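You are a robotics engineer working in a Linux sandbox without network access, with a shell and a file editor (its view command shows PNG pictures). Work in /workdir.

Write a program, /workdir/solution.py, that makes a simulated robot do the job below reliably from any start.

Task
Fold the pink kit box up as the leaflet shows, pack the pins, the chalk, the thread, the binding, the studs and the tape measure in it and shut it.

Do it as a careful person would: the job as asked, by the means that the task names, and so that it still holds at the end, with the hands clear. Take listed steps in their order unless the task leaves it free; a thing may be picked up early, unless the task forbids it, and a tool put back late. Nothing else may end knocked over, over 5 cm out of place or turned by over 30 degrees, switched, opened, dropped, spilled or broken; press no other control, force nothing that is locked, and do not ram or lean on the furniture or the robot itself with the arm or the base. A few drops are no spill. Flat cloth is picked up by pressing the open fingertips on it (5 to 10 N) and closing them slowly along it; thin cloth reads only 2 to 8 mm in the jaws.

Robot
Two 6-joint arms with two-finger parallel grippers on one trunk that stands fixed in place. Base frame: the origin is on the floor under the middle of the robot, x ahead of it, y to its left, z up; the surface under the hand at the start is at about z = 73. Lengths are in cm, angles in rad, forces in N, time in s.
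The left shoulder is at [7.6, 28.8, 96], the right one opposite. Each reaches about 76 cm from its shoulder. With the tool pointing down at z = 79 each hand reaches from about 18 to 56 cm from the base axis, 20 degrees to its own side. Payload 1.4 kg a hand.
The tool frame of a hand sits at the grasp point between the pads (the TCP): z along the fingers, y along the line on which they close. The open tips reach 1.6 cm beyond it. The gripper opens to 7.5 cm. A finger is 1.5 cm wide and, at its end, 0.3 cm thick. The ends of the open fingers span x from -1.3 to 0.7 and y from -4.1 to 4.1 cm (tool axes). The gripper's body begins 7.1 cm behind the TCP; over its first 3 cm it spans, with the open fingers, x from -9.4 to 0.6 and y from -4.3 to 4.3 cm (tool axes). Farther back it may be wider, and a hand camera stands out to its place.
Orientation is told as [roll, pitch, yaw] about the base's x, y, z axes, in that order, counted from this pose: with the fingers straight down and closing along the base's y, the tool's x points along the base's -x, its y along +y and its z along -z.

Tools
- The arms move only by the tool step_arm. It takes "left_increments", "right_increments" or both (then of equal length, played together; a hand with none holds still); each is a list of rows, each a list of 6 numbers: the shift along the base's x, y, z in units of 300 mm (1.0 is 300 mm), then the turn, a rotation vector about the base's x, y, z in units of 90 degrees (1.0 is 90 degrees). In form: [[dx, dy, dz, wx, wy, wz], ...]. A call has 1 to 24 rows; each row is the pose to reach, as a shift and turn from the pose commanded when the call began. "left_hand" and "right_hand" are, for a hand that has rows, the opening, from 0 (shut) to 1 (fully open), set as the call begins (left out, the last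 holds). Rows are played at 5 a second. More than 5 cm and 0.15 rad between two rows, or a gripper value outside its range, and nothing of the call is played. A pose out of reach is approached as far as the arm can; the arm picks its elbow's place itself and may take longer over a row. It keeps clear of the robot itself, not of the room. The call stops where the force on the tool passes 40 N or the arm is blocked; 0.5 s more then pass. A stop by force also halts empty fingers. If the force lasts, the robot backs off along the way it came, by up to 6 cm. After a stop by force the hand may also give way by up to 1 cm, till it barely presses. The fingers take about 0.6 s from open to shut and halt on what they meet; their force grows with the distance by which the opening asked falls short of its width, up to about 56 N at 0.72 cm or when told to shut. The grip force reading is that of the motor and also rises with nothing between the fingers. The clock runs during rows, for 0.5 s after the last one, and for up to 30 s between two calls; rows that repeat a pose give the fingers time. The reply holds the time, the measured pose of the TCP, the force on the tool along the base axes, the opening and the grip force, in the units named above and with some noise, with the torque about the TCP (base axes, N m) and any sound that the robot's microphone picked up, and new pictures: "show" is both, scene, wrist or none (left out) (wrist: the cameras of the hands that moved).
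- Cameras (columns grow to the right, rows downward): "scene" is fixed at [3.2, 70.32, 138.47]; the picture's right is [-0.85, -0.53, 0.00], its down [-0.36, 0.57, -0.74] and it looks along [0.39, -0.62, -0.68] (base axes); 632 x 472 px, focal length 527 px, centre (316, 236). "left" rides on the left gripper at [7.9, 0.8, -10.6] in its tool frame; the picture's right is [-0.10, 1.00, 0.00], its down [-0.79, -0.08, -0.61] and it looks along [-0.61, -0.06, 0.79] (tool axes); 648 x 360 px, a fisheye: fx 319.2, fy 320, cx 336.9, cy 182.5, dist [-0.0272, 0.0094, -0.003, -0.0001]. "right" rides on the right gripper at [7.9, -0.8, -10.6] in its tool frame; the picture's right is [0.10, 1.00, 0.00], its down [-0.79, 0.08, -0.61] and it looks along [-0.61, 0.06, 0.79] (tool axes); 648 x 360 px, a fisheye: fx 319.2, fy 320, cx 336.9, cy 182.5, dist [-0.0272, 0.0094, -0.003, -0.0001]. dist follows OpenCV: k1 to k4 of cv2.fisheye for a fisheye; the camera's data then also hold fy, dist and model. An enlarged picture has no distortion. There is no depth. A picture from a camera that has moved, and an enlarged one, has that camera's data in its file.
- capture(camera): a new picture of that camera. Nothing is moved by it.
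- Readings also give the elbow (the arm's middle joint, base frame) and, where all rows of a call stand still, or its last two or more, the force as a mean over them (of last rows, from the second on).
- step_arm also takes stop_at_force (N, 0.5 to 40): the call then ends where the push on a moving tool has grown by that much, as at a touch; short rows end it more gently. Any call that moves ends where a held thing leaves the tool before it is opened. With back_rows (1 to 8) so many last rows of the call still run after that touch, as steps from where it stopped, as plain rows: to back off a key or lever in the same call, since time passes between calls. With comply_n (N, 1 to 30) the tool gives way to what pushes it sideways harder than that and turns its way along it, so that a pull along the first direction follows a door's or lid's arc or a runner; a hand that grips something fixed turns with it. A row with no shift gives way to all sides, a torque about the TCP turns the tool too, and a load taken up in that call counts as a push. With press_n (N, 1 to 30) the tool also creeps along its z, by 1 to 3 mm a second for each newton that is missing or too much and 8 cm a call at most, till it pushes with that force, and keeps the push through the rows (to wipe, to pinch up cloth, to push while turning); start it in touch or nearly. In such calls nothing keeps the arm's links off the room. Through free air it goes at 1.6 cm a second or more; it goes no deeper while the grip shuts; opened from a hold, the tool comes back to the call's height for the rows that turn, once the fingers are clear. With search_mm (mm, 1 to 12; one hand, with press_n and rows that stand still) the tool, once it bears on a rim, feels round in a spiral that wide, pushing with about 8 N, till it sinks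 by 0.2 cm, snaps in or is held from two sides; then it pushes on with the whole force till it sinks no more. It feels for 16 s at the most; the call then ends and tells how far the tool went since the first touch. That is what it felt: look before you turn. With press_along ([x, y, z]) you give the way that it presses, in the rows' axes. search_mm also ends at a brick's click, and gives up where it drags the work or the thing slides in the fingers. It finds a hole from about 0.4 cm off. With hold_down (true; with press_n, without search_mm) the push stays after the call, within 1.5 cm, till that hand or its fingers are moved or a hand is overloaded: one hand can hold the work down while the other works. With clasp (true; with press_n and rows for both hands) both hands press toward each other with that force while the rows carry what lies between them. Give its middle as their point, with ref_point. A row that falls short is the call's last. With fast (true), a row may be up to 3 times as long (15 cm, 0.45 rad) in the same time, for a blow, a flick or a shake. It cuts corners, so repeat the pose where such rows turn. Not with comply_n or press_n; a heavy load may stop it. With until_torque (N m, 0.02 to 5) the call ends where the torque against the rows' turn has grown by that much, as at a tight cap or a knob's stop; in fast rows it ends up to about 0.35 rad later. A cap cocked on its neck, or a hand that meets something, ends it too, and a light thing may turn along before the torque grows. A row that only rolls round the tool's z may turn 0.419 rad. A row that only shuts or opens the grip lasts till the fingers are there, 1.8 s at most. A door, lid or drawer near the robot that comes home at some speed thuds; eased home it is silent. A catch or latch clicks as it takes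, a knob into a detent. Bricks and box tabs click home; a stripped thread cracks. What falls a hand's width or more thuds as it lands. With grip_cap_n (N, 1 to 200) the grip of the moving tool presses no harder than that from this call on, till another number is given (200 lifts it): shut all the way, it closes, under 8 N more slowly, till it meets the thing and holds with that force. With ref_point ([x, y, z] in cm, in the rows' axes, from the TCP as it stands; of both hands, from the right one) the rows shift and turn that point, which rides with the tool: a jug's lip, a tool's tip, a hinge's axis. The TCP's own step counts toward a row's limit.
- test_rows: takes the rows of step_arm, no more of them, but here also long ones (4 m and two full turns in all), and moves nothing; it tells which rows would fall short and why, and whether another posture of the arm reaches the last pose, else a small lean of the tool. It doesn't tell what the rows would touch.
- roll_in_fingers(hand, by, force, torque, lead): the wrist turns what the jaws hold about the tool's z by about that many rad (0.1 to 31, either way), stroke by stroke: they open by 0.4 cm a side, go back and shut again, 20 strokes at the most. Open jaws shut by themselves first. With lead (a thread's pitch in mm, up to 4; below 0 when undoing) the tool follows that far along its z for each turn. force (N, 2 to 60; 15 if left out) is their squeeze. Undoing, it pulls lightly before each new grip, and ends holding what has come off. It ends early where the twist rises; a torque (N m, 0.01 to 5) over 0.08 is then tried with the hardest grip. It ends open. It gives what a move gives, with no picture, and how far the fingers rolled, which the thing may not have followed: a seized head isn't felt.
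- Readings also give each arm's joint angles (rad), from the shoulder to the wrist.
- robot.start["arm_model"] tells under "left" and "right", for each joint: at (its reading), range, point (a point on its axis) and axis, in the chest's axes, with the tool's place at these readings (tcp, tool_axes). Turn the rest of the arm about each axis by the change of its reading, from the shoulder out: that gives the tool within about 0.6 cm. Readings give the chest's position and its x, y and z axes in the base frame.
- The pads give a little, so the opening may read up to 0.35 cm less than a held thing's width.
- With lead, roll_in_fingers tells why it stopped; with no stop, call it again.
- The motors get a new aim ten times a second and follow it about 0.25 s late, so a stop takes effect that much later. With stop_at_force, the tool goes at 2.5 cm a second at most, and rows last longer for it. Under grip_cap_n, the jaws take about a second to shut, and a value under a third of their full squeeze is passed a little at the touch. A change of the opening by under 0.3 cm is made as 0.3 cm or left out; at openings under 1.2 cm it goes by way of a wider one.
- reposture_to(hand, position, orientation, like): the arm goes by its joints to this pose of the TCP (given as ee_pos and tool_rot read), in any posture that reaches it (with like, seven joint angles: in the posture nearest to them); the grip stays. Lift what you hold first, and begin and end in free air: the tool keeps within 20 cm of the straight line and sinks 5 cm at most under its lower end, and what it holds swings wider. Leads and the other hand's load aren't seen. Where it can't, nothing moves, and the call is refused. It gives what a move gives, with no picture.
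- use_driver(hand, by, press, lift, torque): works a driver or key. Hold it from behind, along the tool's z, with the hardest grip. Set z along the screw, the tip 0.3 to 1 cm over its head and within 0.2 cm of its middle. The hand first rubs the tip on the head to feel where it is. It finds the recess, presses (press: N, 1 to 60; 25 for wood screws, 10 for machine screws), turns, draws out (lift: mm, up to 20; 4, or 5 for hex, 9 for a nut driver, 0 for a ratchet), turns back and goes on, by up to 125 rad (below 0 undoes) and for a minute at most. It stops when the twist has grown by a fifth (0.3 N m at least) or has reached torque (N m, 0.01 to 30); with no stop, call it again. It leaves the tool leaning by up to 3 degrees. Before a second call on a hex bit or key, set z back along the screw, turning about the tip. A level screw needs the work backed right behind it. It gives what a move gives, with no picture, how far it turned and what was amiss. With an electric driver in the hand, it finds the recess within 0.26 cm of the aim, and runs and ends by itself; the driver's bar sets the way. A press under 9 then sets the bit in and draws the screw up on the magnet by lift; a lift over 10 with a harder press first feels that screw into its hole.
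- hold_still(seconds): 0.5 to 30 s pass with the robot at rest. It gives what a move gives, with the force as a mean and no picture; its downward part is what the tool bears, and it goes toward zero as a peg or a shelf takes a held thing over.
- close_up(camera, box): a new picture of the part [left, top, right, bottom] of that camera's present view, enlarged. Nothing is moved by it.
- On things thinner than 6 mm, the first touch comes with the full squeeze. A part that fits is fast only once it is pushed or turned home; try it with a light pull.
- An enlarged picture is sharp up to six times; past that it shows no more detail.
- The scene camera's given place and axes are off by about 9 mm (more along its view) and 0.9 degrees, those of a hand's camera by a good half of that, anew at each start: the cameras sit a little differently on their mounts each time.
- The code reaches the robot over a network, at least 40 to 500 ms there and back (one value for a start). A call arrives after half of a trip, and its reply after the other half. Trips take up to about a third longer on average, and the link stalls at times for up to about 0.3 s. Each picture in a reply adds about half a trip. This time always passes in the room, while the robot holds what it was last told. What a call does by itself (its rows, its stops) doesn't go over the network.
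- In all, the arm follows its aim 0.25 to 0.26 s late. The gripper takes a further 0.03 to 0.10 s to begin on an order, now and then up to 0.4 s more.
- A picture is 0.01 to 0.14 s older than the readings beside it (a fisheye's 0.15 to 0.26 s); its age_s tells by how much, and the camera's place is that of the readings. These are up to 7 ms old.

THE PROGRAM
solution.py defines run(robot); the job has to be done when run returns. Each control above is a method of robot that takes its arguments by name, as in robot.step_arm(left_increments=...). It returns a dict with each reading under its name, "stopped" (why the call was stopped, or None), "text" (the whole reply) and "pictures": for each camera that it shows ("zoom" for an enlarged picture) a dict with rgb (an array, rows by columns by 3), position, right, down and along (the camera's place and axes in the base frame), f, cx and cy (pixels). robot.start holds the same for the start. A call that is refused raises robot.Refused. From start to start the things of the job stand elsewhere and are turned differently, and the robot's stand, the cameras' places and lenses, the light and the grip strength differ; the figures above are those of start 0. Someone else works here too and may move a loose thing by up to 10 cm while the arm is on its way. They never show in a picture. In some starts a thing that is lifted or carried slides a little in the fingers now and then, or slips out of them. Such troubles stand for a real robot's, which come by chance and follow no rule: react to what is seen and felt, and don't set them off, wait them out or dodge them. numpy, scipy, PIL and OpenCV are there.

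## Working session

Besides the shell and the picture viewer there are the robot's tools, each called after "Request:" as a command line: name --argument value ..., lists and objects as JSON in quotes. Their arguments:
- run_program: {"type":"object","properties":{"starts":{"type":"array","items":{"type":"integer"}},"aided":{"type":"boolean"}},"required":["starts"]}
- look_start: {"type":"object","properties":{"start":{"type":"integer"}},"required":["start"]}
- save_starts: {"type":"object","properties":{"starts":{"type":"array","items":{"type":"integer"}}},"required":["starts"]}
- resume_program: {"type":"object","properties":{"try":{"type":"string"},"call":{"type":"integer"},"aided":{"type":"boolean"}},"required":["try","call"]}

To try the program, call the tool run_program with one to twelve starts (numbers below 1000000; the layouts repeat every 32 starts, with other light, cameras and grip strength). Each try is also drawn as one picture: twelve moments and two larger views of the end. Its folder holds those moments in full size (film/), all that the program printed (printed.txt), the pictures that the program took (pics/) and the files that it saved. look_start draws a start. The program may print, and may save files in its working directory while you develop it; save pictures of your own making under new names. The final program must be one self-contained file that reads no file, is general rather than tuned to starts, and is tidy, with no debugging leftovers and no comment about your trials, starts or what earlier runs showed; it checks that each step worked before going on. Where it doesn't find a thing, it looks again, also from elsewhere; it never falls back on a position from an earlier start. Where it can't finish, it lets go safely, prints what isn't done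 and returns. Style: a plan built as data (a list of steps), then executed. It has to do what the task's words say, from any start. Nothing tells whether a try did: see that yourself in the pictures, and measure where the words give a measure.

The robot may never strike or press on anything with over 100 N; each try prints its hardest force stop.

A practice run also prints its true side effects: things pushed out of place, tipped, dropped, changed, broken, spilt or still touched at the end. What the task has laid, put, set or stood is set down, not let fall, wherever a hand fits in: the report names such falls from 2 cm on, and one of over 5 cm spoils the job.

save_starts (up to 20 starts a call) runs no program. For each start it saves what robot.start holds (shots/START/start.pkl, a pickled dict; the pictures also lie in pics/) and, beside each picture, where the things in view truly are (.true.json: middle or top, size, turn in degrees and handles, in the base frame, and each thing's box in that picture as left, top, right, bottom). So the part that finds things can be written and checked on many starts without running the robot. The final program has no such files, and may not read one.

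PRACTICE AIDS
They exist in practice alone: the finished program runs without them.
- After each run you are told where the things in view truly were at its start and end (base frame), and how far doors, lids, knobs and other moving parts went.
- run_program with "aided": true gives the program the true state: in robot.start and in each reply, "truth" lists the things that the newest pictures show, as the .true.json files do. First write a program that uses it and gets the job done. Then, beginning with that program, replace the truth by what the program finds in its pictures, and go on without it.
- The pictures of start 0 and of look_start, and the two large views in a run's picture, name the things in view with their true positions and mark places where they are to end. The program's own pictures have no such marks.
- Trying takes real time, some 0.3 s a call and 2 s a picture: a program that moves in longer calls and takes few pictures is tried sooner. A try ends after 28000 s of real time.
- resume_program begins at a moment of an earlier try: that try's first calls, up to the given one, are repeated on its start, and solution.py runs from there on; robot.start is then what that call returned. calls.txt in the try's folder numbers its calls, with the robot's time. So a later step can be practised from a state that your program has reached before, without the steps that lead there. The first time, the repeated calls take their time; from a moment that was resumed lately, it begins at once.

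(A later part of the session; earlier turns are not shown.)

```bash
cd /workdir; mkdir -p bak/094; cp src/*.py bak/094/; cat src/h_steps.py
```

```text
# ---------------------------------------------------------------- folding the tray

class Step:
    """A step of the plan: it tells whether it is done, lists the ways to do it, and is performed in one of them."""
    tries = 5
    # The creases' angles that it brings about, and those that it may leave if it is broken off.
    outcome, halfway = {}, ()


def sections(crease, pitches):
    """The sections at which a flap may be worked, each with its drawback."""
    for pitch, share, facing in product(pitches, (0, 0.34, -0.34), (1, -1)):
        if share >= 0 or not pitch:
            yield Section.across(crease, facing, pitch, share * BLANK[crease].breadth), abs(pitch) / 100 + abs(share) / 6


def flat_points(*places):
    return [(x, y, CARD) for x, y in places]


@dataclass(frozen=True)
class Prise(Step):
    """Lift a flap off the table: one fingertip presses inside its crease, the other pushes its edge, and the hand rolls."""
    crease: str
    inside: float
    roll: float = 42
    tries = 12
    PRESS = 20
    GAP = 1.42

    def __str__(self):
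        return f'lifting the {self.crease}'

    @property
    def outcome(self):
        return {self.crease: 24}

    def done(self, rig):
        return rise(rig.belief.angles, self.crease) >= np.degrees(np.arcsin(self.GAP / BLANK[self.crease].length))

    def span(self, angle, roll=0):
        """The opening that reaches from the inner fingertip to the edge of the flap."""
        return self.inside * polar(roll)[0] + polar(angle - roll) @ (BLANK[self.crease].length, CARD / 2)

    def rolled(self, section, rest, roll, press):
        angle = roll + np.degrees(np.arcsin(polar(rest)[1] + self.inside * polar(roll)[1] / BLANK[self.crease].length))
        return section.tip((-self.inside, CARD), -roll, -self.span(angle, roll) / 2, (-0.15 * press, -press))

    def leaving(self, section):
        return section.tip((-self.inside - 1, 2), -self.roll, -3.4)

    @staticmethod
    def viewing(section):
        return section.tip((0, 6), -25)

    def ways(self, rig, angles):
        ways = []
        for section, drawback in sections(self.crease, (0,)):
            aims = [self.rolled(section, 0, roll, self.PRESS) for roll in (0, self.roll)]
            if body_gap(stacked(aims), angles, 6.4).min() > 0.3:
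                aims = [aims[0].backed(7), *aims, self.leaving(section), self.viewing(section)]
                ways.append(Way(section, aims, drawback=drawback, card=fold(angles)))
        return ways

    def perform(self, rig, way):
        section, rest = way.choice, max(0, rise(rig.belief.angles, self.crease))
        span = self.span(rest)
        width = min(JAWS, span + 1.3)
        landing = span - self.inside + 0.8 - width

        def level(u, v, width, press=0, pull=0):
            return section.tip((u, v), 2.5, -width / 2, (-pull, -press), -0.1 * width * (pull > 0))

        rig.approach('left', level(landing, 7, width), width, way)
        rig.follow('left', [level(landing, 1.4, width)], pace=2, free=True)
        rig.follow('left', [level(landing, CARD, width), level(landing, CARD, width, 8)], pace=0.5)
        rig.follow('left', [level(-self.inside, CARD, span, 8)], width=span - 0.05, cap=20, rest=2)
        rig.follow('left', [level(-self.inside, CARD, span, self.PRESS, 3)], pace=0.8, rest=0)
        rig.grip('left', span - 2.5, cap=8)
        rig.follow('left', [self.rolled(section, rest, roll, self.PRESS) for roll in np.linspace(0, self.roll, 8)])
        rig.follow('left', [section.tip((-self.inside, CARD), -self.roll, -3.4, (0, -12))], width=6.8)
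        rig.follow('left', [section.tip((-self.inside, CARD), -self.roll, -3.4), self.leaving(section), self.viewing(section)], pace=2, rest=2)
        own = rig.belief.angles[self.crease]
        rig.belief.expect({self.crease: own + 12}, 8)
        rig.look('left', doubts=[{self.crease: own}, {self.crease: own + 26}])


@dataclass(frozen=True)
class Fold(Step):
    """Take a lifted flap by its faces, and hold it overbent so that it springs back to the wanted angle."""
    crease: str
    to: float
    enough: float
    KEPT = 0.58

    def __str__(self):
        return f'folding the {self.crease}'

    @property
    def outcome(self):
        return {self.crease: self.KEPT * self.to}

    def done(self, rig):
        return rig.belief.angles[self.crease] >= self.enough - rig.lenience(self)

    def ways(self, rig, angles):
        ways = []
        for section, drawback in sections(self.crease, PITCHES):
            grasp = Grasp(section, BLANK[self.crease].length, angles[self.crease])
            turning = [grasp.at(angle, 5) for angle in (90, (90 + self.to) / 2, self.to)]
            low = body_gap(stacked(turning), angles, CARD, BLANK).min()
            skip = [name for name in PANELS if rides_on(name, self.crease)] + [BLANK[self.crease].parent]
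            if low > -0.1 and body_gap(stacked(grasp.aims() + turning), angles, CARD, skip).min() > 0.1:
                ways.append(Way(grasp, grasp.aims() + turning, drawback=drawback, card=fold(angles)))
        return ways

    def perform(self, rig, way):
        rig.approach('left', way.choice.above(), 3.3, way)
        grasp = replace(way.choice, rest=rig.belief.angles[self.crease])
        rest = self.outcome[self.crease]
        grasp.take(rig)
        grasp.swing(rig, 90 - grasp.tilt, self.to)
        rig.wait(22)
        grasp.swing(rig, self.to, rest + 3)
        grasp.let_go(rig, rest + 3, rest)
        rig.belief.expect(self.outcome)
        rig.belief.expect({name: -7 for name in CREASES if BLANK[name].parent == self.crease}, 3)
        rig.belief.loosen(0.4, 1.5, 0)
        rig.look('left', 'scene', doubts=[{self.crease: grasp.rest}])


@dataclass(frozen=True)
class Ear(Step):
    """Take an ear from above and swing it in about its upright crease, while the other hand holds the box down."""
    crease: str
    hold: tuple
    press: float
    tries = 6
    ENOUGH = 78

    def __str__(self):
        return f'turning in the {self.crease}'

    @property
    def outcome(self):
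        return {self.crease: 88}

    def done(self, rig):
        return rig.belief.angles[self.crease] >= self.ENOUGH - rig.lenience(self)

    def at(self, angles, angle, facing):
        """With the camera toward the ear's free end (facing 1), the fingers' slope needs more room from the crease."""
        panel = BLANK[self.crease]
        up, out = X * np.sign(panel.hinge[0]), np.array((*panel.outward, 0))
        radius = panel.length - (1.3 if facing > 0 else 1.6)
        place = up * (HALF_LENGTH + 2.44 + TIP) + out * (abs(panel.hinge[1]) + radius)
        return Aim(pose(place, axes_of(-up, facing * out))).within(fold({**angles, self.crease: angle})[PANELS.index(self.crease)])

    def ways(self, rig, angles):
        ways = []
        for facing, to, drawback in ((-1, 155, 0), (1, 148, 0.3)):
            aims = [self.at(angles, angle, facing) for angle in np.linspace(angles[self.crease], to, 4)]
            ways.append(Way((facing, to), [aims[0].backed(5), *aims, aims[2].backed(6)], drawback=drawback, hold=flat_points(*self.hold)))
        return ways

    def perform(self, rig, way):
        facing, to = way.choice
        rig.hold_down(way, self.press)
        rig.approach('left', way.left[0], 3, way)
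        rig.rehearse(way)
        angles, rest = rig.belief.angles, 0.58 * to

        def swing(start, end):
            rig.follow('left', [self.at(angles, angle, facing) for angle in np.linspace(start, end, int(abs(end - start) / 6) + 2)])

        start = self.at(angles, angles[self.crease], facing)
        rig.follow('left', [start.backed(3)], pace=1.5, free=True)
        rig.follow('left', [start], pace=1)
        rig.grip('left', 0, cap=25, rest=5)
        if not 0.05 < rig.width('left') < 0.7:
            raise Trouble('the ear is not between the jaws')
        swing(angles[self.crease], to)
        rig.wait(15)
        rig.belief.expect({self.crease: rest}, 8)
        swing(to, rest)
        rig.grip('left', 2.3)
        rig.follow('left', [self.at(angles, rest, facing).backed(6)], pace=2, rest=2)
        rig.lift_holder(way)
        rig.look('left', 'right', doubts=[{self.crease: angles[self.crease]}, {self.crease: rest - 25}])


FLOOR_POINTS = flat_points((0, 2), (4, 2), (-4, 2), (0, 4.5), (4, 4.5), (-4, 4.5))


def roll_of(angles):
    """How far the inner wall is turned in from the front wall."""
    return angles['wall top'] + angles['inner wall']


@dataclass(frozen=True)
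class RaiseFront(Step):
    """Take the lifted inner wall and draw the front wall upright by it."""
    outcome = {'front wall': 49, 'inner wall': 23}
    halfway = [outcome]

    def __str__(self):
        return 'raising the front wall'

    def done(self, rig):
        return rig.belief.angles['front wall'] >= 42 or roll_of(rig.belief.angles) > 70

    @staticmethod
    def at(grasp, wall, end, force):
        """The front wall and the gripped inner wall at these angles to the table."""
        tip = (-WALL - TOP, CARD / 2) + WALL * polar(wall) + TOP * polar((wall + end) / 2) + grasp.radius * polar(end)
        return grasp.section.tip(tip, 90 - end, force=force * polar(wall + 90))

    def ways(self, rig, angles):
        ways = []
        for section, drawback in sections('inner wall', PITCHES[:5]):
            grasp = Grasp(section, INNER, rise(angles, 'inner wall'))
            aims = grasp.aims() + [self.at(grasp, 45, 75, 5), self.at(grasp, 90, 100, 5)]
            if body_gap(stacked(aims), angles, CARD, ['inner wall']).min() > 0.4:
                ways.append(Way(grasp, aims, drawback=drawback, hold=FLOOR_POINTS))
        return ways

    def perform(self, rig, way):
        rig.hold_down(way, 18)
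        rig.approach('left', way.choice.above(), 3.3, way)
        rig.rehearse(way)
        grasp = replace(way.choice, rest=rise(rig.belief.angles, 'inner wall'))
        grasp.take(rig)
        rising = zip(np.linspace(0, 90, 12), np.linspace(90 - grasp.tilt, 100, 12), [0, 3] + [5] * 10)
        rig.follow('left', [self.at(grasp, *stage) for stage in rising])
        rig.wait(10)
        rig.follow('left', [self.at(grasp, *stage) for stage in np.linspace((90, 100, 5), (52, 72, 0), 6)])
        rig.grip('left', 3)
        rig.follow('left', [self.at(grasp, 52, 72, 0).backed(6)], pace=2, rest=2)
        rig.lift_holder(way)
        before = {crease: rig.belief.angles[crease] for crease in self.outcome}
        rig.belief.expect(self.outcome, 8)
        rig.look('left', 'right', doubts=[before])


@dataclass(frozen=True)
class RollOver(Step):
    """Push the front wall up, roll the inner wall over it between the jaws, and press with the palm till its tabs click."""
    tries = 6
    outcome = {'front wall': 90, 'wall top': 80, 'inner wall': 100, 'left side': 89, 'right side': 89}
    SPRUNG = [{'front wall': wall, 'wall top': 39, 'inner wall': 73} for wall in (53, 35, 70)]
    halfway = [outcome, *SPRUNG]
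    # The inner fingertip's u and v, the opening, the tilt, and the force along u and v.
    STROKE = ((7.5, 13, 3.9, 0, 0, 0), (7.5, 7.2, 3.9, 0, 0, 0), (4.5, 7.4, 3.9, 0, 0, 0), (2, 8, 3.9, 0, -2, 0), (0, 8, 3.9, 0, -3, 0),
              (-1.2, 7.6, 3.9, 0, -4, -2), (-2.1, 6.5, 3.9, 0, -2, -5), (-2.3, 5, 3.9, 0, 0, -6), (-2.3, 3.8, 3.4, 0, 0, -6))
    # The same for an inner wall that has been rolled in before: the outer finger brings the front wall up.
    GATHER = ((-2.7, 12, 7.2, 0, 0, 0), (-2.7, 6.5, 7.2, 0, 0, 0), (-2.7, 3.1, 7.2, 0, 0, 0), (-4.5, 3.8, 7.2, 5, 0, 0),
              (-4.6, 4.9, 6, 11, -2, 0), (-5.7, 5.5, 6, 15, -3, 0), (-3.8, 5, 4, 15, 0, 0), (-2.6, 3.9, 2.8, 0, 0, -4))
    SQUEEZE = (-1.9, 3, 2.7, 0, 0, -6), (-1.3, 2.2, 1.9, 0, 0, -6), (-0.8, 2, 1, 0, 0, -3)
    # Under each of these forces of the palm the jaws ease and shut, so that the tabs slide over the floor into their slots.
    PRESSES = 26, 28, 30, 30, 33, 33, 35

    def __str__(self):
        return 'locking the inner wall'

    def done(self, rig):
        angles = rig.belief.angles
        return angles['front wall'] > 80 and rise(angles, 'inner wall') > 255

    @staticmethod
    def stroke(section, u, v, width, tilt, *force):
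        return section.tip((u, v), tilt, -width / 2, force)

    @staticmethod
    def palm(section, v, pitch, press=0):
        aim = replace(section, pitch=pitch).tip((-TOP / 2, v), 0, force=(0, -press))
        return replace(aim, point=np.array([-9.4, 0, -6.6]))

    def ways(self, rig, angles):
        stages = (self.GATHER if roll_of(angles) > 99 else self.STROKE) + self.SQUEEZE
        return [Way((section, stages), [self.stroke(section, *stages[k]) for k in (0, 1, 5, -1)] + [self.palm(section, 1.5, 24, 35)],
                    hold=FLOOR_POINTS) for section in (Section.across('front wall', facing, 0, 5) for facing in (1, -1))]

    def perform(self, rig, way):
        (section, stages), clicks = way.choice, rig.clicks
        rig.hold_down(way, 18)
        rig.approach('left', way.left[0], stages[0][2], way)
        rig.rehearse(way)
        rig.follow('left', [way.left[1]], pace=2, free=True)
        for width, run in groupby(stages[2:], lambda stage: stage[2]):
            rig.follow('left', [self.stroke(section, *stage) for stage in run], pace=0.9 if width > 3.5 else 0.4, width=width, cap=200, rest=2)
        rig.grip('left', 0, rest=5)
        rig.grip('left', 1.3)
        rig.follow('left', [self.palm(section, 2.6, 0), self.palm(section, 2.6, 24)])
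        for press, width in product(self.PRESSES, (1.22, 0)):
            if rig.clicks < clicks + 2:
                with suppress(Halted):
                    rig.follow('left', [self.palm(section, 1.5, 24, press)], pace=0.5, width=width, rest=10)
        rig.follow('left', [self.palm(section, 2.5, 24)], pace=2)
        rig.grip('left', 3 if rig.clicks > clicks else JAWS)
        rig.follow('left', [self.palm(section, 9, 24), self.palm(section, 10, 0)], pace=2, rest=2)
        rig.lift_holder(way)
        rig.belief.expect(self.outcome, 4)
        rig.look('left', 'right', 'scene', doubts=[] if rig.clicks >= clicks + 2 else self.SPRUNG)
```

```bash
cd /workdir; cat src/f_rig.py; cat src/k_plan.py
```

```text
# ---------------------------------------------------------------- moving and looking

@dataclass(frozen=True)
class Aim:
    """A pose for a tool, and the force with which it is to press there, at a point given in its own frame."""
    pose: np.ndarray
    force: np.ndarray = field(default_factory=lambda: 0 * UP)
    point: np.ndarray = field(default_factory=lambda: TIP * UP)

    def within(self, T):
        return Aim(T @ self.pose, T[..., :3, :3] @ self.force, self.point)

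    def shifted(self, by):
        return Aim(pose(self.pose[..., :3, 3] + by, self.pose[..., :3, :3]))

    def backed(self, by):
        return self.shifted(-by * self.pose[..., :3, 2])

    def leaning(self, hand):
        point = dot(self.pose[..., :3, :3], self.point[..., None, :]) + self.pose[..., :3, 3]
        return leaned(hand, joints(hand, self.pose), point, self.force)

    def command(self, hand):
        return self.leaning(hand)[0] if self.force.any() else joints(hand, self.pose)


def stacked(aims):
    return np.array([aim.pose for aim in aims])


def read_pose(reply, hand):
    return pose(reply[hand + '_ee_pos'], Rotation.from_euler('xyz', reply[hand + '_tool_rot']).as_matrix() @ FINGERS_DOWN)


def spaced(*counts):
    """Even shares up to 1, at least as many as each of these counts."""
    count = np.ceil(max(1, *counts))
    return np.arange(1, count + 1) / count


def as_rows(start, poses):
    return (twist_to(start, poses) / ([30] * 3 + [np.pi / 2] * 3)).tolist()


class Arm:
    """What one arm was last told, all in terms of its own readings."""

    def __init__(self, hand, reply):
        self.hand = hand
        self.drag, self.trim = np.zeros((2, 6))
        self.restart(reply, doubt=0)

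    def restart(self, reply, doubt=1):
        """Take the pose read for the command. After a stop that is in doubt, for the arm has eased since."""
        self.command, self.doubt = read_pose(reply, self.hand), doubt
        self.aim = Aim(self.command)

    def learn(self, reached):
        """Put the miss at the end of a move through free air down to the command, as far as that is in doubt, else to the joints."""
        self.command = twisted(self.command, self.doubt * twist_to(self.aim.pose, reached))
        miss = np.clip(joints(self.hand, self.aim.pose) - joints(self.hand, reached), -0.03, 0.03)
        self.trim = np.clip(self.trim + 0.5 * (1 - self.doubt) * miss, -0.03, 0.03)
        self.doubt *= 0.6

    def fell_short(self, text, path, commands):
        """The command has ended part way along the row that the reply names."""
        row, *lack = map(float, re.search(r'\(row (\d+):.*?short by ([\d.]+) cm and ([\d.]+) rad', text).groups())
        poses = np.array([[self.command, self.aim.pose], *zip(commands, stacked(path))])
        steps = twist_to(poses[int(row) - 1], poses[int(row)])
        weights = np.array([1, 20])
        lengths = weights * norm(steps[0].reshape(2, 3))
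        share = np.clip(1 - weights * lack @ lengths / (lengths @ lengths + 1e-9), 0, 1)
        self.command, aim = twisted(poses[int(row) - 1], share * steps)
        self.aim, self.doubt = Aim(aim), 1

    def rows(self, aims, pace, rest):
        """The aims on the way through these, and the poses to command for them, ahead of the joints' friction."""
        path = []
        for start, end in zip([self.aim] + aims, aims):
            step = twist_to(start.pose, end.pose)
            far = np.array([step, twist_to(*(chain(self.hand, aim.command(self.hand))[0] for aim in (start, end)))])
            point = end.point if end.force.any() else start.point
            path += [Aim(twisted(start.pose, t * step), start.force + t * (end.force - start.force), point)
                     for t in spaced(norm(far[:, :3]).max() / pace, norm(far[:, 3:]).max() / 0.115)]
        path += path[-1:] * rest
        aims, commands = [], [self.command]
        for aim, change in zip(path, np.diff([joints(self.hand, aim.pose) for aim in [self.aim] + path], axis=0)):
            self.drag = np.clip(self.drag + change / 0.003, -1, 1)
            q = within_limits(aim.command(self.hand) + FRICTION * self.drag + self.trim)
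            step = twist_to(commands[-1], off_the_trunk(self.hand, chain(self.hand, q)[0]))
            shares = spaced(norm(step[:3]) / 4.8, norm(step[3:]) / 0.145)
            aims += [aim] * len(shares)
            commands += list(twisted(commands[-1], np.outer(shares, step)))
        return aims, np.array(commands[1:])


class Rig:
    """The robot together with what is believed about it and the box."""

    def __init__(self, robot):
        self.robot, self.reply = robot, robot.start
        self.arms = {hand: Arm(hand, robot.start) for hand in HANDS}
        self.belief, self.worked = Belief(), Counter()
        self.room, self.things, self.packed = None, {}, {}
        self.clicks, self.refused = 0, []

    @property
    def frame(self):
        return lying(self.belief.spot)

    def tool(self, hand):
        return self.belief.true_tool(hand, read_pose(self.reply, hand))

    def local(self, hand):
        """A tool's pose in the box's frame."""
        return np.linalg.inv(self.frame) @ self.tool(hand)

    def width(self, hand):
        return self.reply[hand + '_grip_width']

    def call(self, name, **arguments):
        try:
            reply = getattr(self.robot, name)(**arguments)
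        except self.robot.Refused as refusal:
            raise Trouble(f'refused: {refusal}')
        if 'left_ee_pos' in reply:
            for hand in HANDS:
                travel = joints(hand, read_pose(reply, hand)) - joints(hand, read_pose(self.reply, hand))
                self.belief.arm_moved(hand, abs(travel).sum())
            self.reply = reply
        self.clicks += len(re.findall('click', reply['text']))
        if 'other arm' in reply['text']:
            self.refused.append(self.tool('right'))
        return reply

    def wait(self, seconds):
        self.call('hold_still', seconds=seconds)

    def move(self, hand, aims, pace=3.6, width=None, cap=None, rest=1, free=False):
        """Take a tool through aims in the base frame, at so many cm a row. A free move ends without touching."""
        arm = self.arms[hand]
        aims = [replace(aim, pose=self.belief.read_tool(hand, aim.pose)) for aim in aims] or [arm.aim]
        options = {} if width is None else {hand + '_hand': float(np.clip(width / JAWS, 0, 1))}
        options.update({} if cap is None else {'grip_cap_n': cap})
        self.pursue(arm, aims, pace, rest, options)
        if free:
            arm.learn(read_pose(self.reply, hand))

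    def pursue(self, arm, aims, pace, rest, options):
        for _ in range(4):
            aims = aims and self.play(arm, *arm.rows(aims, pace, rest), options)

    def play(self, arm, path, commands, options):
        """Send the rows. Card that shifts in the jaws may stop a call; then return the aims that are left."""
        for first in range(0, len(path), 24):
            before = self.reply
            reply = self.call('step_arm', **{arm.hand + '_increments': as_rows(arm.command, commands[first:first + 24])}, **options)
            if not reply['stopped'] and 'short' not in reply['text']:
                arm.aim, arm.command = path[first:first + 24][-1], commands[first:first + 24][-1]
                continue
            if not reply['stopped']:
                arm.fell_short(reply['text'], path[first:], commands[first:])
                raise Trouble('the arm fell short')
            other = self.arms[OTHER[arm.hand]]
            holding = other.aim
            arm.restart(reply)
            other.restart(before)
            if holding.force.any():
                with suppress(Halted):
                    self.pursue(other, [holding], 1, 1, {})
            if 'held thing' not in reply['stopped']:
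                raise Halted(reply['stopped'])
            return path[first + int(re.search(r'row (\d+)', reply['stopped']).group(1)) - 1:]
        return []

    def follow(self, hand, aims, **options):
        """As move, with aims in the box's frame."""
        self.move(hand, [aim.within(self.frame) for aim in aims], **options)

    def grip(self, hand, width, cap=None, rest=2):
        self.move(hand, [], width=width, cap=cap, rest=rest)

    def room_gap(self, middles, radii):
        return self.room.gap(middles, radii, max((thing.size[2] for name, thing in THINGS.items() if name not in self.packed), default=0))

    def clearances(self, hand, T):
        """For poses of a tool: its gaps to the trunk, the other arm, the table, the box and the surroundings."""
        at = arm_balls(hand, T)
        gaps = [trunk_gap(hand, T) - 0.5, arms_gap(hand, T, self.tool(OTHER[hand])) - 1.5, (at[..., 2] - ARM_RADII).min(-1) - TABLE]
        if self.room:
            gaps += [(card_gap(self.belief.frames(), at) - ARM_RADII).min(-1), self.room_gap(balls(hand, T), BALLS[:, 3])]
        return np.array(gaps)

    def flight(self, hand, goal, floor):
        """The room to spare and the aims for a way through free air, by higher postures where the direct one is too tight."""
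        start, end = joints(hand, self.tool(hand)), joints(hand, goal)

        def raised(q, reach, height):
            ahead = np.array([np.cos(q[0]), -SIGN[hand] * np.sin(q[0]), 0])
            place = SHOULDER[hand] * (1, 1, 0) + reach * ahead + height * UP
            return np.r_[joints(hand, pose(place, axes_of(-UP, -ahead)))[:5], q[5]]

        def lifted(height, back=0):
            return [joints(hand, Aim(T).backed(back).shifted(height * UP).pose) for T in (self.tool(hand), goal)]

        highs = (30, 86), (30, 93), (24, 93), (24, 102), (30, 106)
        detours = [[], lifted(4), lifted(9), lifted(2, 8)] + [[raised((start + end) / 2, *high)] for high in highs]
        detours += [[first, raised(first, *high), raised(last, *high), last] for first, last in (lifted(3), lifted(2, 8)) for high in highs]
        best = None
        for detour in detours:
            stops = [start, *detour, end]
            q = np.concatenate([np.linspace(a, b, int(abs(b - a).max() / 0.07) + 2)[1:] for a, b in zip(stops, stops[1:])])
            path = chain(hand, np.r_[[start], q])[0]
            gaps = self.clearances(hand, path)
            gaps[2] -= floor
            ends = gaps[:, [0, -1], None] - 0.3
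            away = norm(path[:, :3, 3] - path[[0, -1], None, :3, 3])
            wanted = np.maximum(np.minimum(ends.min(1), 2), np.minimum((ends + 0.3 * away).min(1), 0.5))
            comfort = np.clip(wanted - gaps, 0, np.maximum(wanted - 0.5, 0))
            spare = min((gaps - wanted + 0.7 * comfort).min(), 30 * joint_room(q[:-1] - self.belief.x[SLOT[hand][:6]]).min(initial=1))
            if best is None or spare > best[0]:
                best = spare, [Aim(T) for T in path[1:]]
            if spare >= 0:
                break
        return best

    def fly(self, hand, goal, width=None, floor=0):
        spare, path = self.flight(hand, goal, floor)
        if spare < -1.5:
            raise Trouble(f'no free way for the {hand} arm')
        self.move(hand, path, width=width, rest=2, free=True)

    def parked(self, hand):
        return norm(twist_to(self.tool(hand), PARKED[hand])[:3]) < 5

    def park(self, hand):
        """Take an arm out of the way, after the other one if that is idle and hinders it."""
        if self.parked(hand):
            return
        if not self.parked(OTHER[hand]) and not self.arms[OTHER[hand]].aim.force.any():
            own, other = (self.flight(arm, PARKED[arm], 0)[0] for arm in (hand, OTHER[hand]))
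            if own < min(0, other):
                self.fly(OTHER[hand], PARKED[OTHER[hand]])
        self.fly(hand, PARKED[hand])

    def picture(self, camera):
        view = View.of(camera, self.call('capture', camera=camera)['pictures'][camera])
        tool = None if camera == 'scene' else read_pose(self.reply, camera)
        true = self.belief.true_view(view, tool)
        hidden = np.any([true.fingers(self.tool(hand), self.width(hand)) if hand == camera
                         else true.cover(arm_balls(hand, self.tool(hand)), ARM_RADII) for hand in HANDS], 0)
        return Shot(view, tool, hidden, np.where(hidden, np.nan, pinkness(view.rgb)))

    @staticmethod
    def search(priors, shots):
        """The best fit of the box to these pictures, wherever it lies, if it is folded as in one of the priors."""
        guesses = []
        for prior, shot in product(priors, shots):
            near = prior.spot[:2] if prior.spot.any() else np.array([40.0, 0])
            for spot in likely_spots(prior.true_view(shot.view, shot.tool), shot.pink, prior.angles, near):
                guesses.append(prior.copy())
                guesses[-1].expect_spot(spot)
        return Fit.best(sorted(guesses, key=lambda guess: sum(shot.overlap(guess) for shot in shots) @ (-1, 1))[:8], shots)

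    def see(self, shots, doubts=()):
        """Measure the box, also trying out other angles (doubts) for some creases. Return how far it had shifted."""
        before = self.belief.copy()
        before.loosen(0.15, 0.4, 1.5)
        guesses = [before] + [before.supposing(doubt) for doubt in doubts]
        fit = Fit.best(guesses, shots).mended(shots, self.worked)
        if not fit.holds(0.65, 0.85):
            shots = [self.picture('scene')] + [shot for shot in shots if shot.view.camera != 'scene']
            for guess in guesses:
                guess.loosen(0.5, 1.5, 3)
            fit = Fit.best(guesses, shots).mended(shots, self.worked)
        if not fit.holds(0.65, 0.85):
            found = self.search(guesses, shots).mended(shots, self.worked)
            fit = found if found.holds(0.6, 0.88, 100) and found.score > fit.score else fit
        if not fit.holds(0.5, 0.82):
            raise Trouble('the box is not to be made out')
        self.belief = fit.belief
        return norm(self.belief.spot[:2] - before.spot[:2]) + 0.25 * abs(wrap(self.belief.spot[2] - before.spot[2]))

    def look(self, *cameras, doubts=()):
        return self.see([self.picture(camera) for camera in cameras], doubts)


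# ---------------------------------------------------------------- the job

class Bench(Site):
    """The site, with what is known of the things to pack."""

    def __init__(self, robot):
        super().__init__(robot)
        self.sights, self.load = [], None

    def foot_at(self, place):
        """The height above the table of what lies under a place."""
        if card_gap(self.belief.frames(), np.array([*place[:2], TABLE + CARD / 2])) < 0.1:
            return CARD
        return BOARD if self.room is None or lookup(self.room.to_board, place[None])[0] < 0 else 0

    def spot_thing(self, name, views, miss, within=14):
        """Note where these views show a thing, if any does; its yaw stays as near as it can to what it was."""
        fits = [fit for view in views for fit in find_thing(view, THINGS[name], self.foot_at)
                if fit[0] < miss and (name not in self.things or norm(fit[1][:2] - self.things[name][0][:2]) < within)]
        if not fits:
            return False
        _, spot, foot = min(fits, key=lambda fit: fit[0])
        yaw = self.things[name][0][2] if name in self.things else 0
        self.things[name] = np.array([*spot[:2], yaw if THINGS[name].round else yaw + wrap(2 * (spot[2] - yaw)) / 2]), foot
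        x, y, _ = carried(np.linalg.inv(self.frame), [(*spot[:2], TABLE)])[0]
        self.packed.pop(name, None)
        if abs(x) < 9.2 and abs(y) < 6.6:
            self.packed[name] = np.array([x, y, spot[2] - self.belief.spot[2]])
        return True

    def view(self, camera):
        shot = self.picture(camera)
        return self.belief.true_view(shot.view, shot.tool)

    def locate(self, name, hand, miss=0.3):
        """Measure where a thing and its near neighbours lie, and return whether the hand's camera shows it from where it is."""
        views = [self.view(hand)]
        if not self.spot_thing(name, views, miss):
            self.hunt(name)
            return False
        for other in THINGS:
            if other not in (name, *self.packed) and norm((self.things[other][0] - self.things[name][0])[:2]) < 8:
                self.spot_thing(other, views, 0.2)
        return True

    def hunt(self, name):
        """Look for a thing from above where it last was, then all over the table."""
        targets = [self.things[name][0][:2]] if name in self.things else []
        for target in targets + [(x, y) for y in (-20, 0, 20, -35, 35) for x in (52, 32)]:
            hand = 'right' if target[1] < 5 else 'left'
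            for _ in self.tour(hand, np.array(target), 1, (15,), 5):
                if self.spot_thing(name, [self.view(hand), self.view('scene')], 0.3, np.inf):
                    return
        raise Trouble(f'the {name} cannot be found')

    def viewpoints(self, hand, target, count, heights):
        """Poses, as unlike each other as may be, from which a hand's camera looks at a place on the table."""
        height, lean, azimuth, roll = np.array(list(product(heights, (0, 18, 36), range(0, 360, 45), range(0, 360, 30)))).T
        ahead = np.c_[polar(azimuth), 0 * azimuth]
        axes = axes_of(ahead * polar(lean)[:, 1:] - UP * polar(lean)[:, :1], -ahead) @ rot(UP, roll[:, None])
        eye, sight = axes @ (7.9, 0, -10.6), axes @ (-0.61, 0, 0.79)
        places = (*target, TABLE) - eye + sight * ((height + eye[:, 2]) / np.minimum(sight[:, 2], -0.1))[:, None]
        poses = pose(places, axes)[sight[:, 2] < -0.5]
        q = joints(hand, poses)
        poses = poses[(joint_room(q) > 0.15) & (abs(q[:, 0]) < 1.22) & (self.clearances(hand, poses).min(0) > 2.5)]
        chosen, q = [], joints(hand, poses)
        novelty = -poses[:, 2, :3] @ (-0.61, 0, 0.79)
        for _ in range(min(count, len(poses))):
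            chosen.append(novelty.argmax())
            novelty = norm(q[:, None] - q[chosen]).min(1)
        return poses[sorted(chosen, key=lambda k: q[k, 5])]

    def tour(self, hand, target, count, heights, floor):
        """Stop with the open hand at each viewpoint to which there is a free way."""
        self.park(OTHER[hand])
        for T in self.viewpoints(hand, target, count, heights):
            if self.flight(hand, T, floor)[0] > -1:
                self.fly(hand, T, JAWS, floor)
                yield

    def chart(self, *cameras):
        """Look at the box, and add the pictures to the map of the table and the things on it."""
        shots = [self.picture(camera) for camera in cameras]
        if not self.belief.spot.any():
            self.belief.expect_spot(self.search([self.belief], shots).belief.spot)
        self.see(shots)
        self.sights += [(self.belief.true_view(shot.view, shot.tool), shot.hidden) for shot in shots]
        for name in THINGS:
            self.spot_thing(name, [view for view, _ in self.sights[-len(shots):]], 0.2 if name in self.things else 0.5)
        self.room = Room(self.sights, self.belief.frames(), np.array([spot[:2] for spot, _ in self.things.values()]))

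    def survey(self):
        """Find everything, and learn the errors of the arms and cameras by viewing the flat blank from several sides."""
        for hand in HANDS:
            shot = self.picture(hand)
            self.belief.see_fingers(shot.view, shot.tool)
        self.chart('scene', *HANDS)
        for hand in HANDS:
            self.park(hand)
        self.chart('scene')
        for hand, y, count in (('right', 7, 4), ('left', -6, 3), ('left', 14, 3)):
            target = min(carried(self.frame, [(x, y + dy, 0) for x in (-6, 6) for dy in (-8, 8)])[:, :2],
                         key=lambda place: norm(place - SHOULDER[hand][:2]))
            for _ in self.tour(hand, target, count, (9, 13), 4):
                self.chart(hand)
        for name in THINGS:
            if name not in self.things:
                self.hunt(name)

    def find_again(self, doubts):
        """Look at the box from high up with each hand in turn, and find it wherever it is."""
        shots = [self.picture(hand) for hand in HANDS for _ in self.tour(hand, self.belief.spot[:2], 2, (24, 28), 15)]
        self.park('right')
        self.see(shots + [self.picture('scene')], doubts)

    def retreat(self):
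        """Put down what is carried, let go of the card and take both hands up and away, whichever can go first."""
        if self.load:
            self.load.put_back(self)
        for hand in 2 * HANDS:
            if not self.parked(hand):
                with suppress(Trouble):
                    here = Aim(self.tool(hand))
                    self.move(hand, [here], pace=2, width=max(3, self.width(hand) + 1), rest=2)
                    if self.clearances(hand, here.pose)[2:].min() < 2:
                        self.move(hand, [here.backed(4), here.backed(4).shifted(4 * UP)], pace=1.5)
                with suppress(Trouble):
                    self.park(hand)


def make_plan(first, second):
    """The leaflet's steps, then the packing, then the lid; first and second name the two sides."""
    on_lid = tuple(product((0, 6, -6), (13, 20, 4)))
    at_the_ends, on_flap = ((0, -3), (0, 26), (7, 22), (-7, 22), (5, -3), (-5, -3)), ((7, 30), (-7, 30))
    plan = []
    for side in (first, second):
        plan += [Prise(f'{side} side', 1.2), Fold(f'{side} side', 146, 76)]
    plan += [Ear(f'{side} front ear', on_lid, 16) for side in (first, second)]
    plan += [Prise('inner wall', 0.4, 37), RaiseFront(), RollOver()]
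    plan += [Ear(f'{side} back ear', at_the_ends + on_flap, 10) for side in (first, second)]
    for side in (first, second):
        plan += [Prise(f'{side} wing', 1.0), Fold(f'{side} wing', 156, 87)]
    plan += [Prise('lid flap', 1.0), Fold('lid flap', 102, 52)]
    # The back ears are checked once more, for one that has been brushed outward pins the back wall down.
    plan += [Ear(f'{side} back ear', at_the_ends, 10) for side in (first, second)]
    for name in THINGS:
        plan += [Fetch(name), Pack(name)]
    return plan + [CreaseLid(), Shut()]


def prospect(rig, plan):
    """The worth of the best places at which to lift the plan's first side, and then to fold it."""
    trial, total = copy(rig), 0
    for k in (0, 1):
        spots, cost, _ = trial.routes(trial.handles())
        worth, spot = trial.best_spot(spots, cost, plan[k:2])
        if spot is None:
            return -np.inf
        total += worth
        trial.belief = trial.belief.supposing(plan[k].outcome)
        trial.belief.expect_spot(spots[spot])
    return total


def best_plan(rig):
    """The plan that begins with the side that is easier to get at; where neither is easy, more of the table is charted first."""
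    plans = make_plan('left', 'right'), make_plan('right', 'left')
    prospects = [prospect(rig, plan) for plan in plans]
    if max(prospects) < -500:
        for target in ((16, 45), (14, 65)):
            for _ in rig.tour('left', np.array(target), 2, (15, 20), 6):
                rig.chart('left', 'scene')
        prospects = [prospect(rig, plan) for plan in plans]
    return plans[np.argmax(prospects)]


def execute(rig, plan, at=0):
    """Do each step until it is seen to be done, going back to the one before if that has come undone."""
    while at < len(plan):
        step = plan[at]
        if step.done(rig):
            at += 1
        elif at and not plan[at - 1].done(rig):
            at -= 1
        elif rig.tries[step] == step.tries:
            return plan[at:]
        else:
            rig.tries[step] += 1
            rig.worked |= Counter(step.outcome)
            try:
                step.perform(rig, rig.prepare([later for later in plan[at:] if not later.done(rig)]))
            except Trouble as trouble:
                print(f'While {step}: {trouble}')
                recover(rig, step)
    return []


def recover(rig, step):
    for _ in range(3):
        try:
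            rig.retreat()
            rig.belief.loosen(0.7, 2, 4)
            rig.find_again(step.halfway)
            return
        except Trouble as trouble:
            print(f'While drawing back: {trouble}')


def run(robot):
    rig = Bench(robot)
    try:
        rig.survey()
        left = execute(rig, best_plan(rig))
    except Trouble as trouble:
        left = [f'everything ({trouble})']
    with suppress(Trouble):
        rig.retreat()
    print('Not done: ' + ', '.join(map(str, left)) if left else 'The box is folded, packed and shut.')
```

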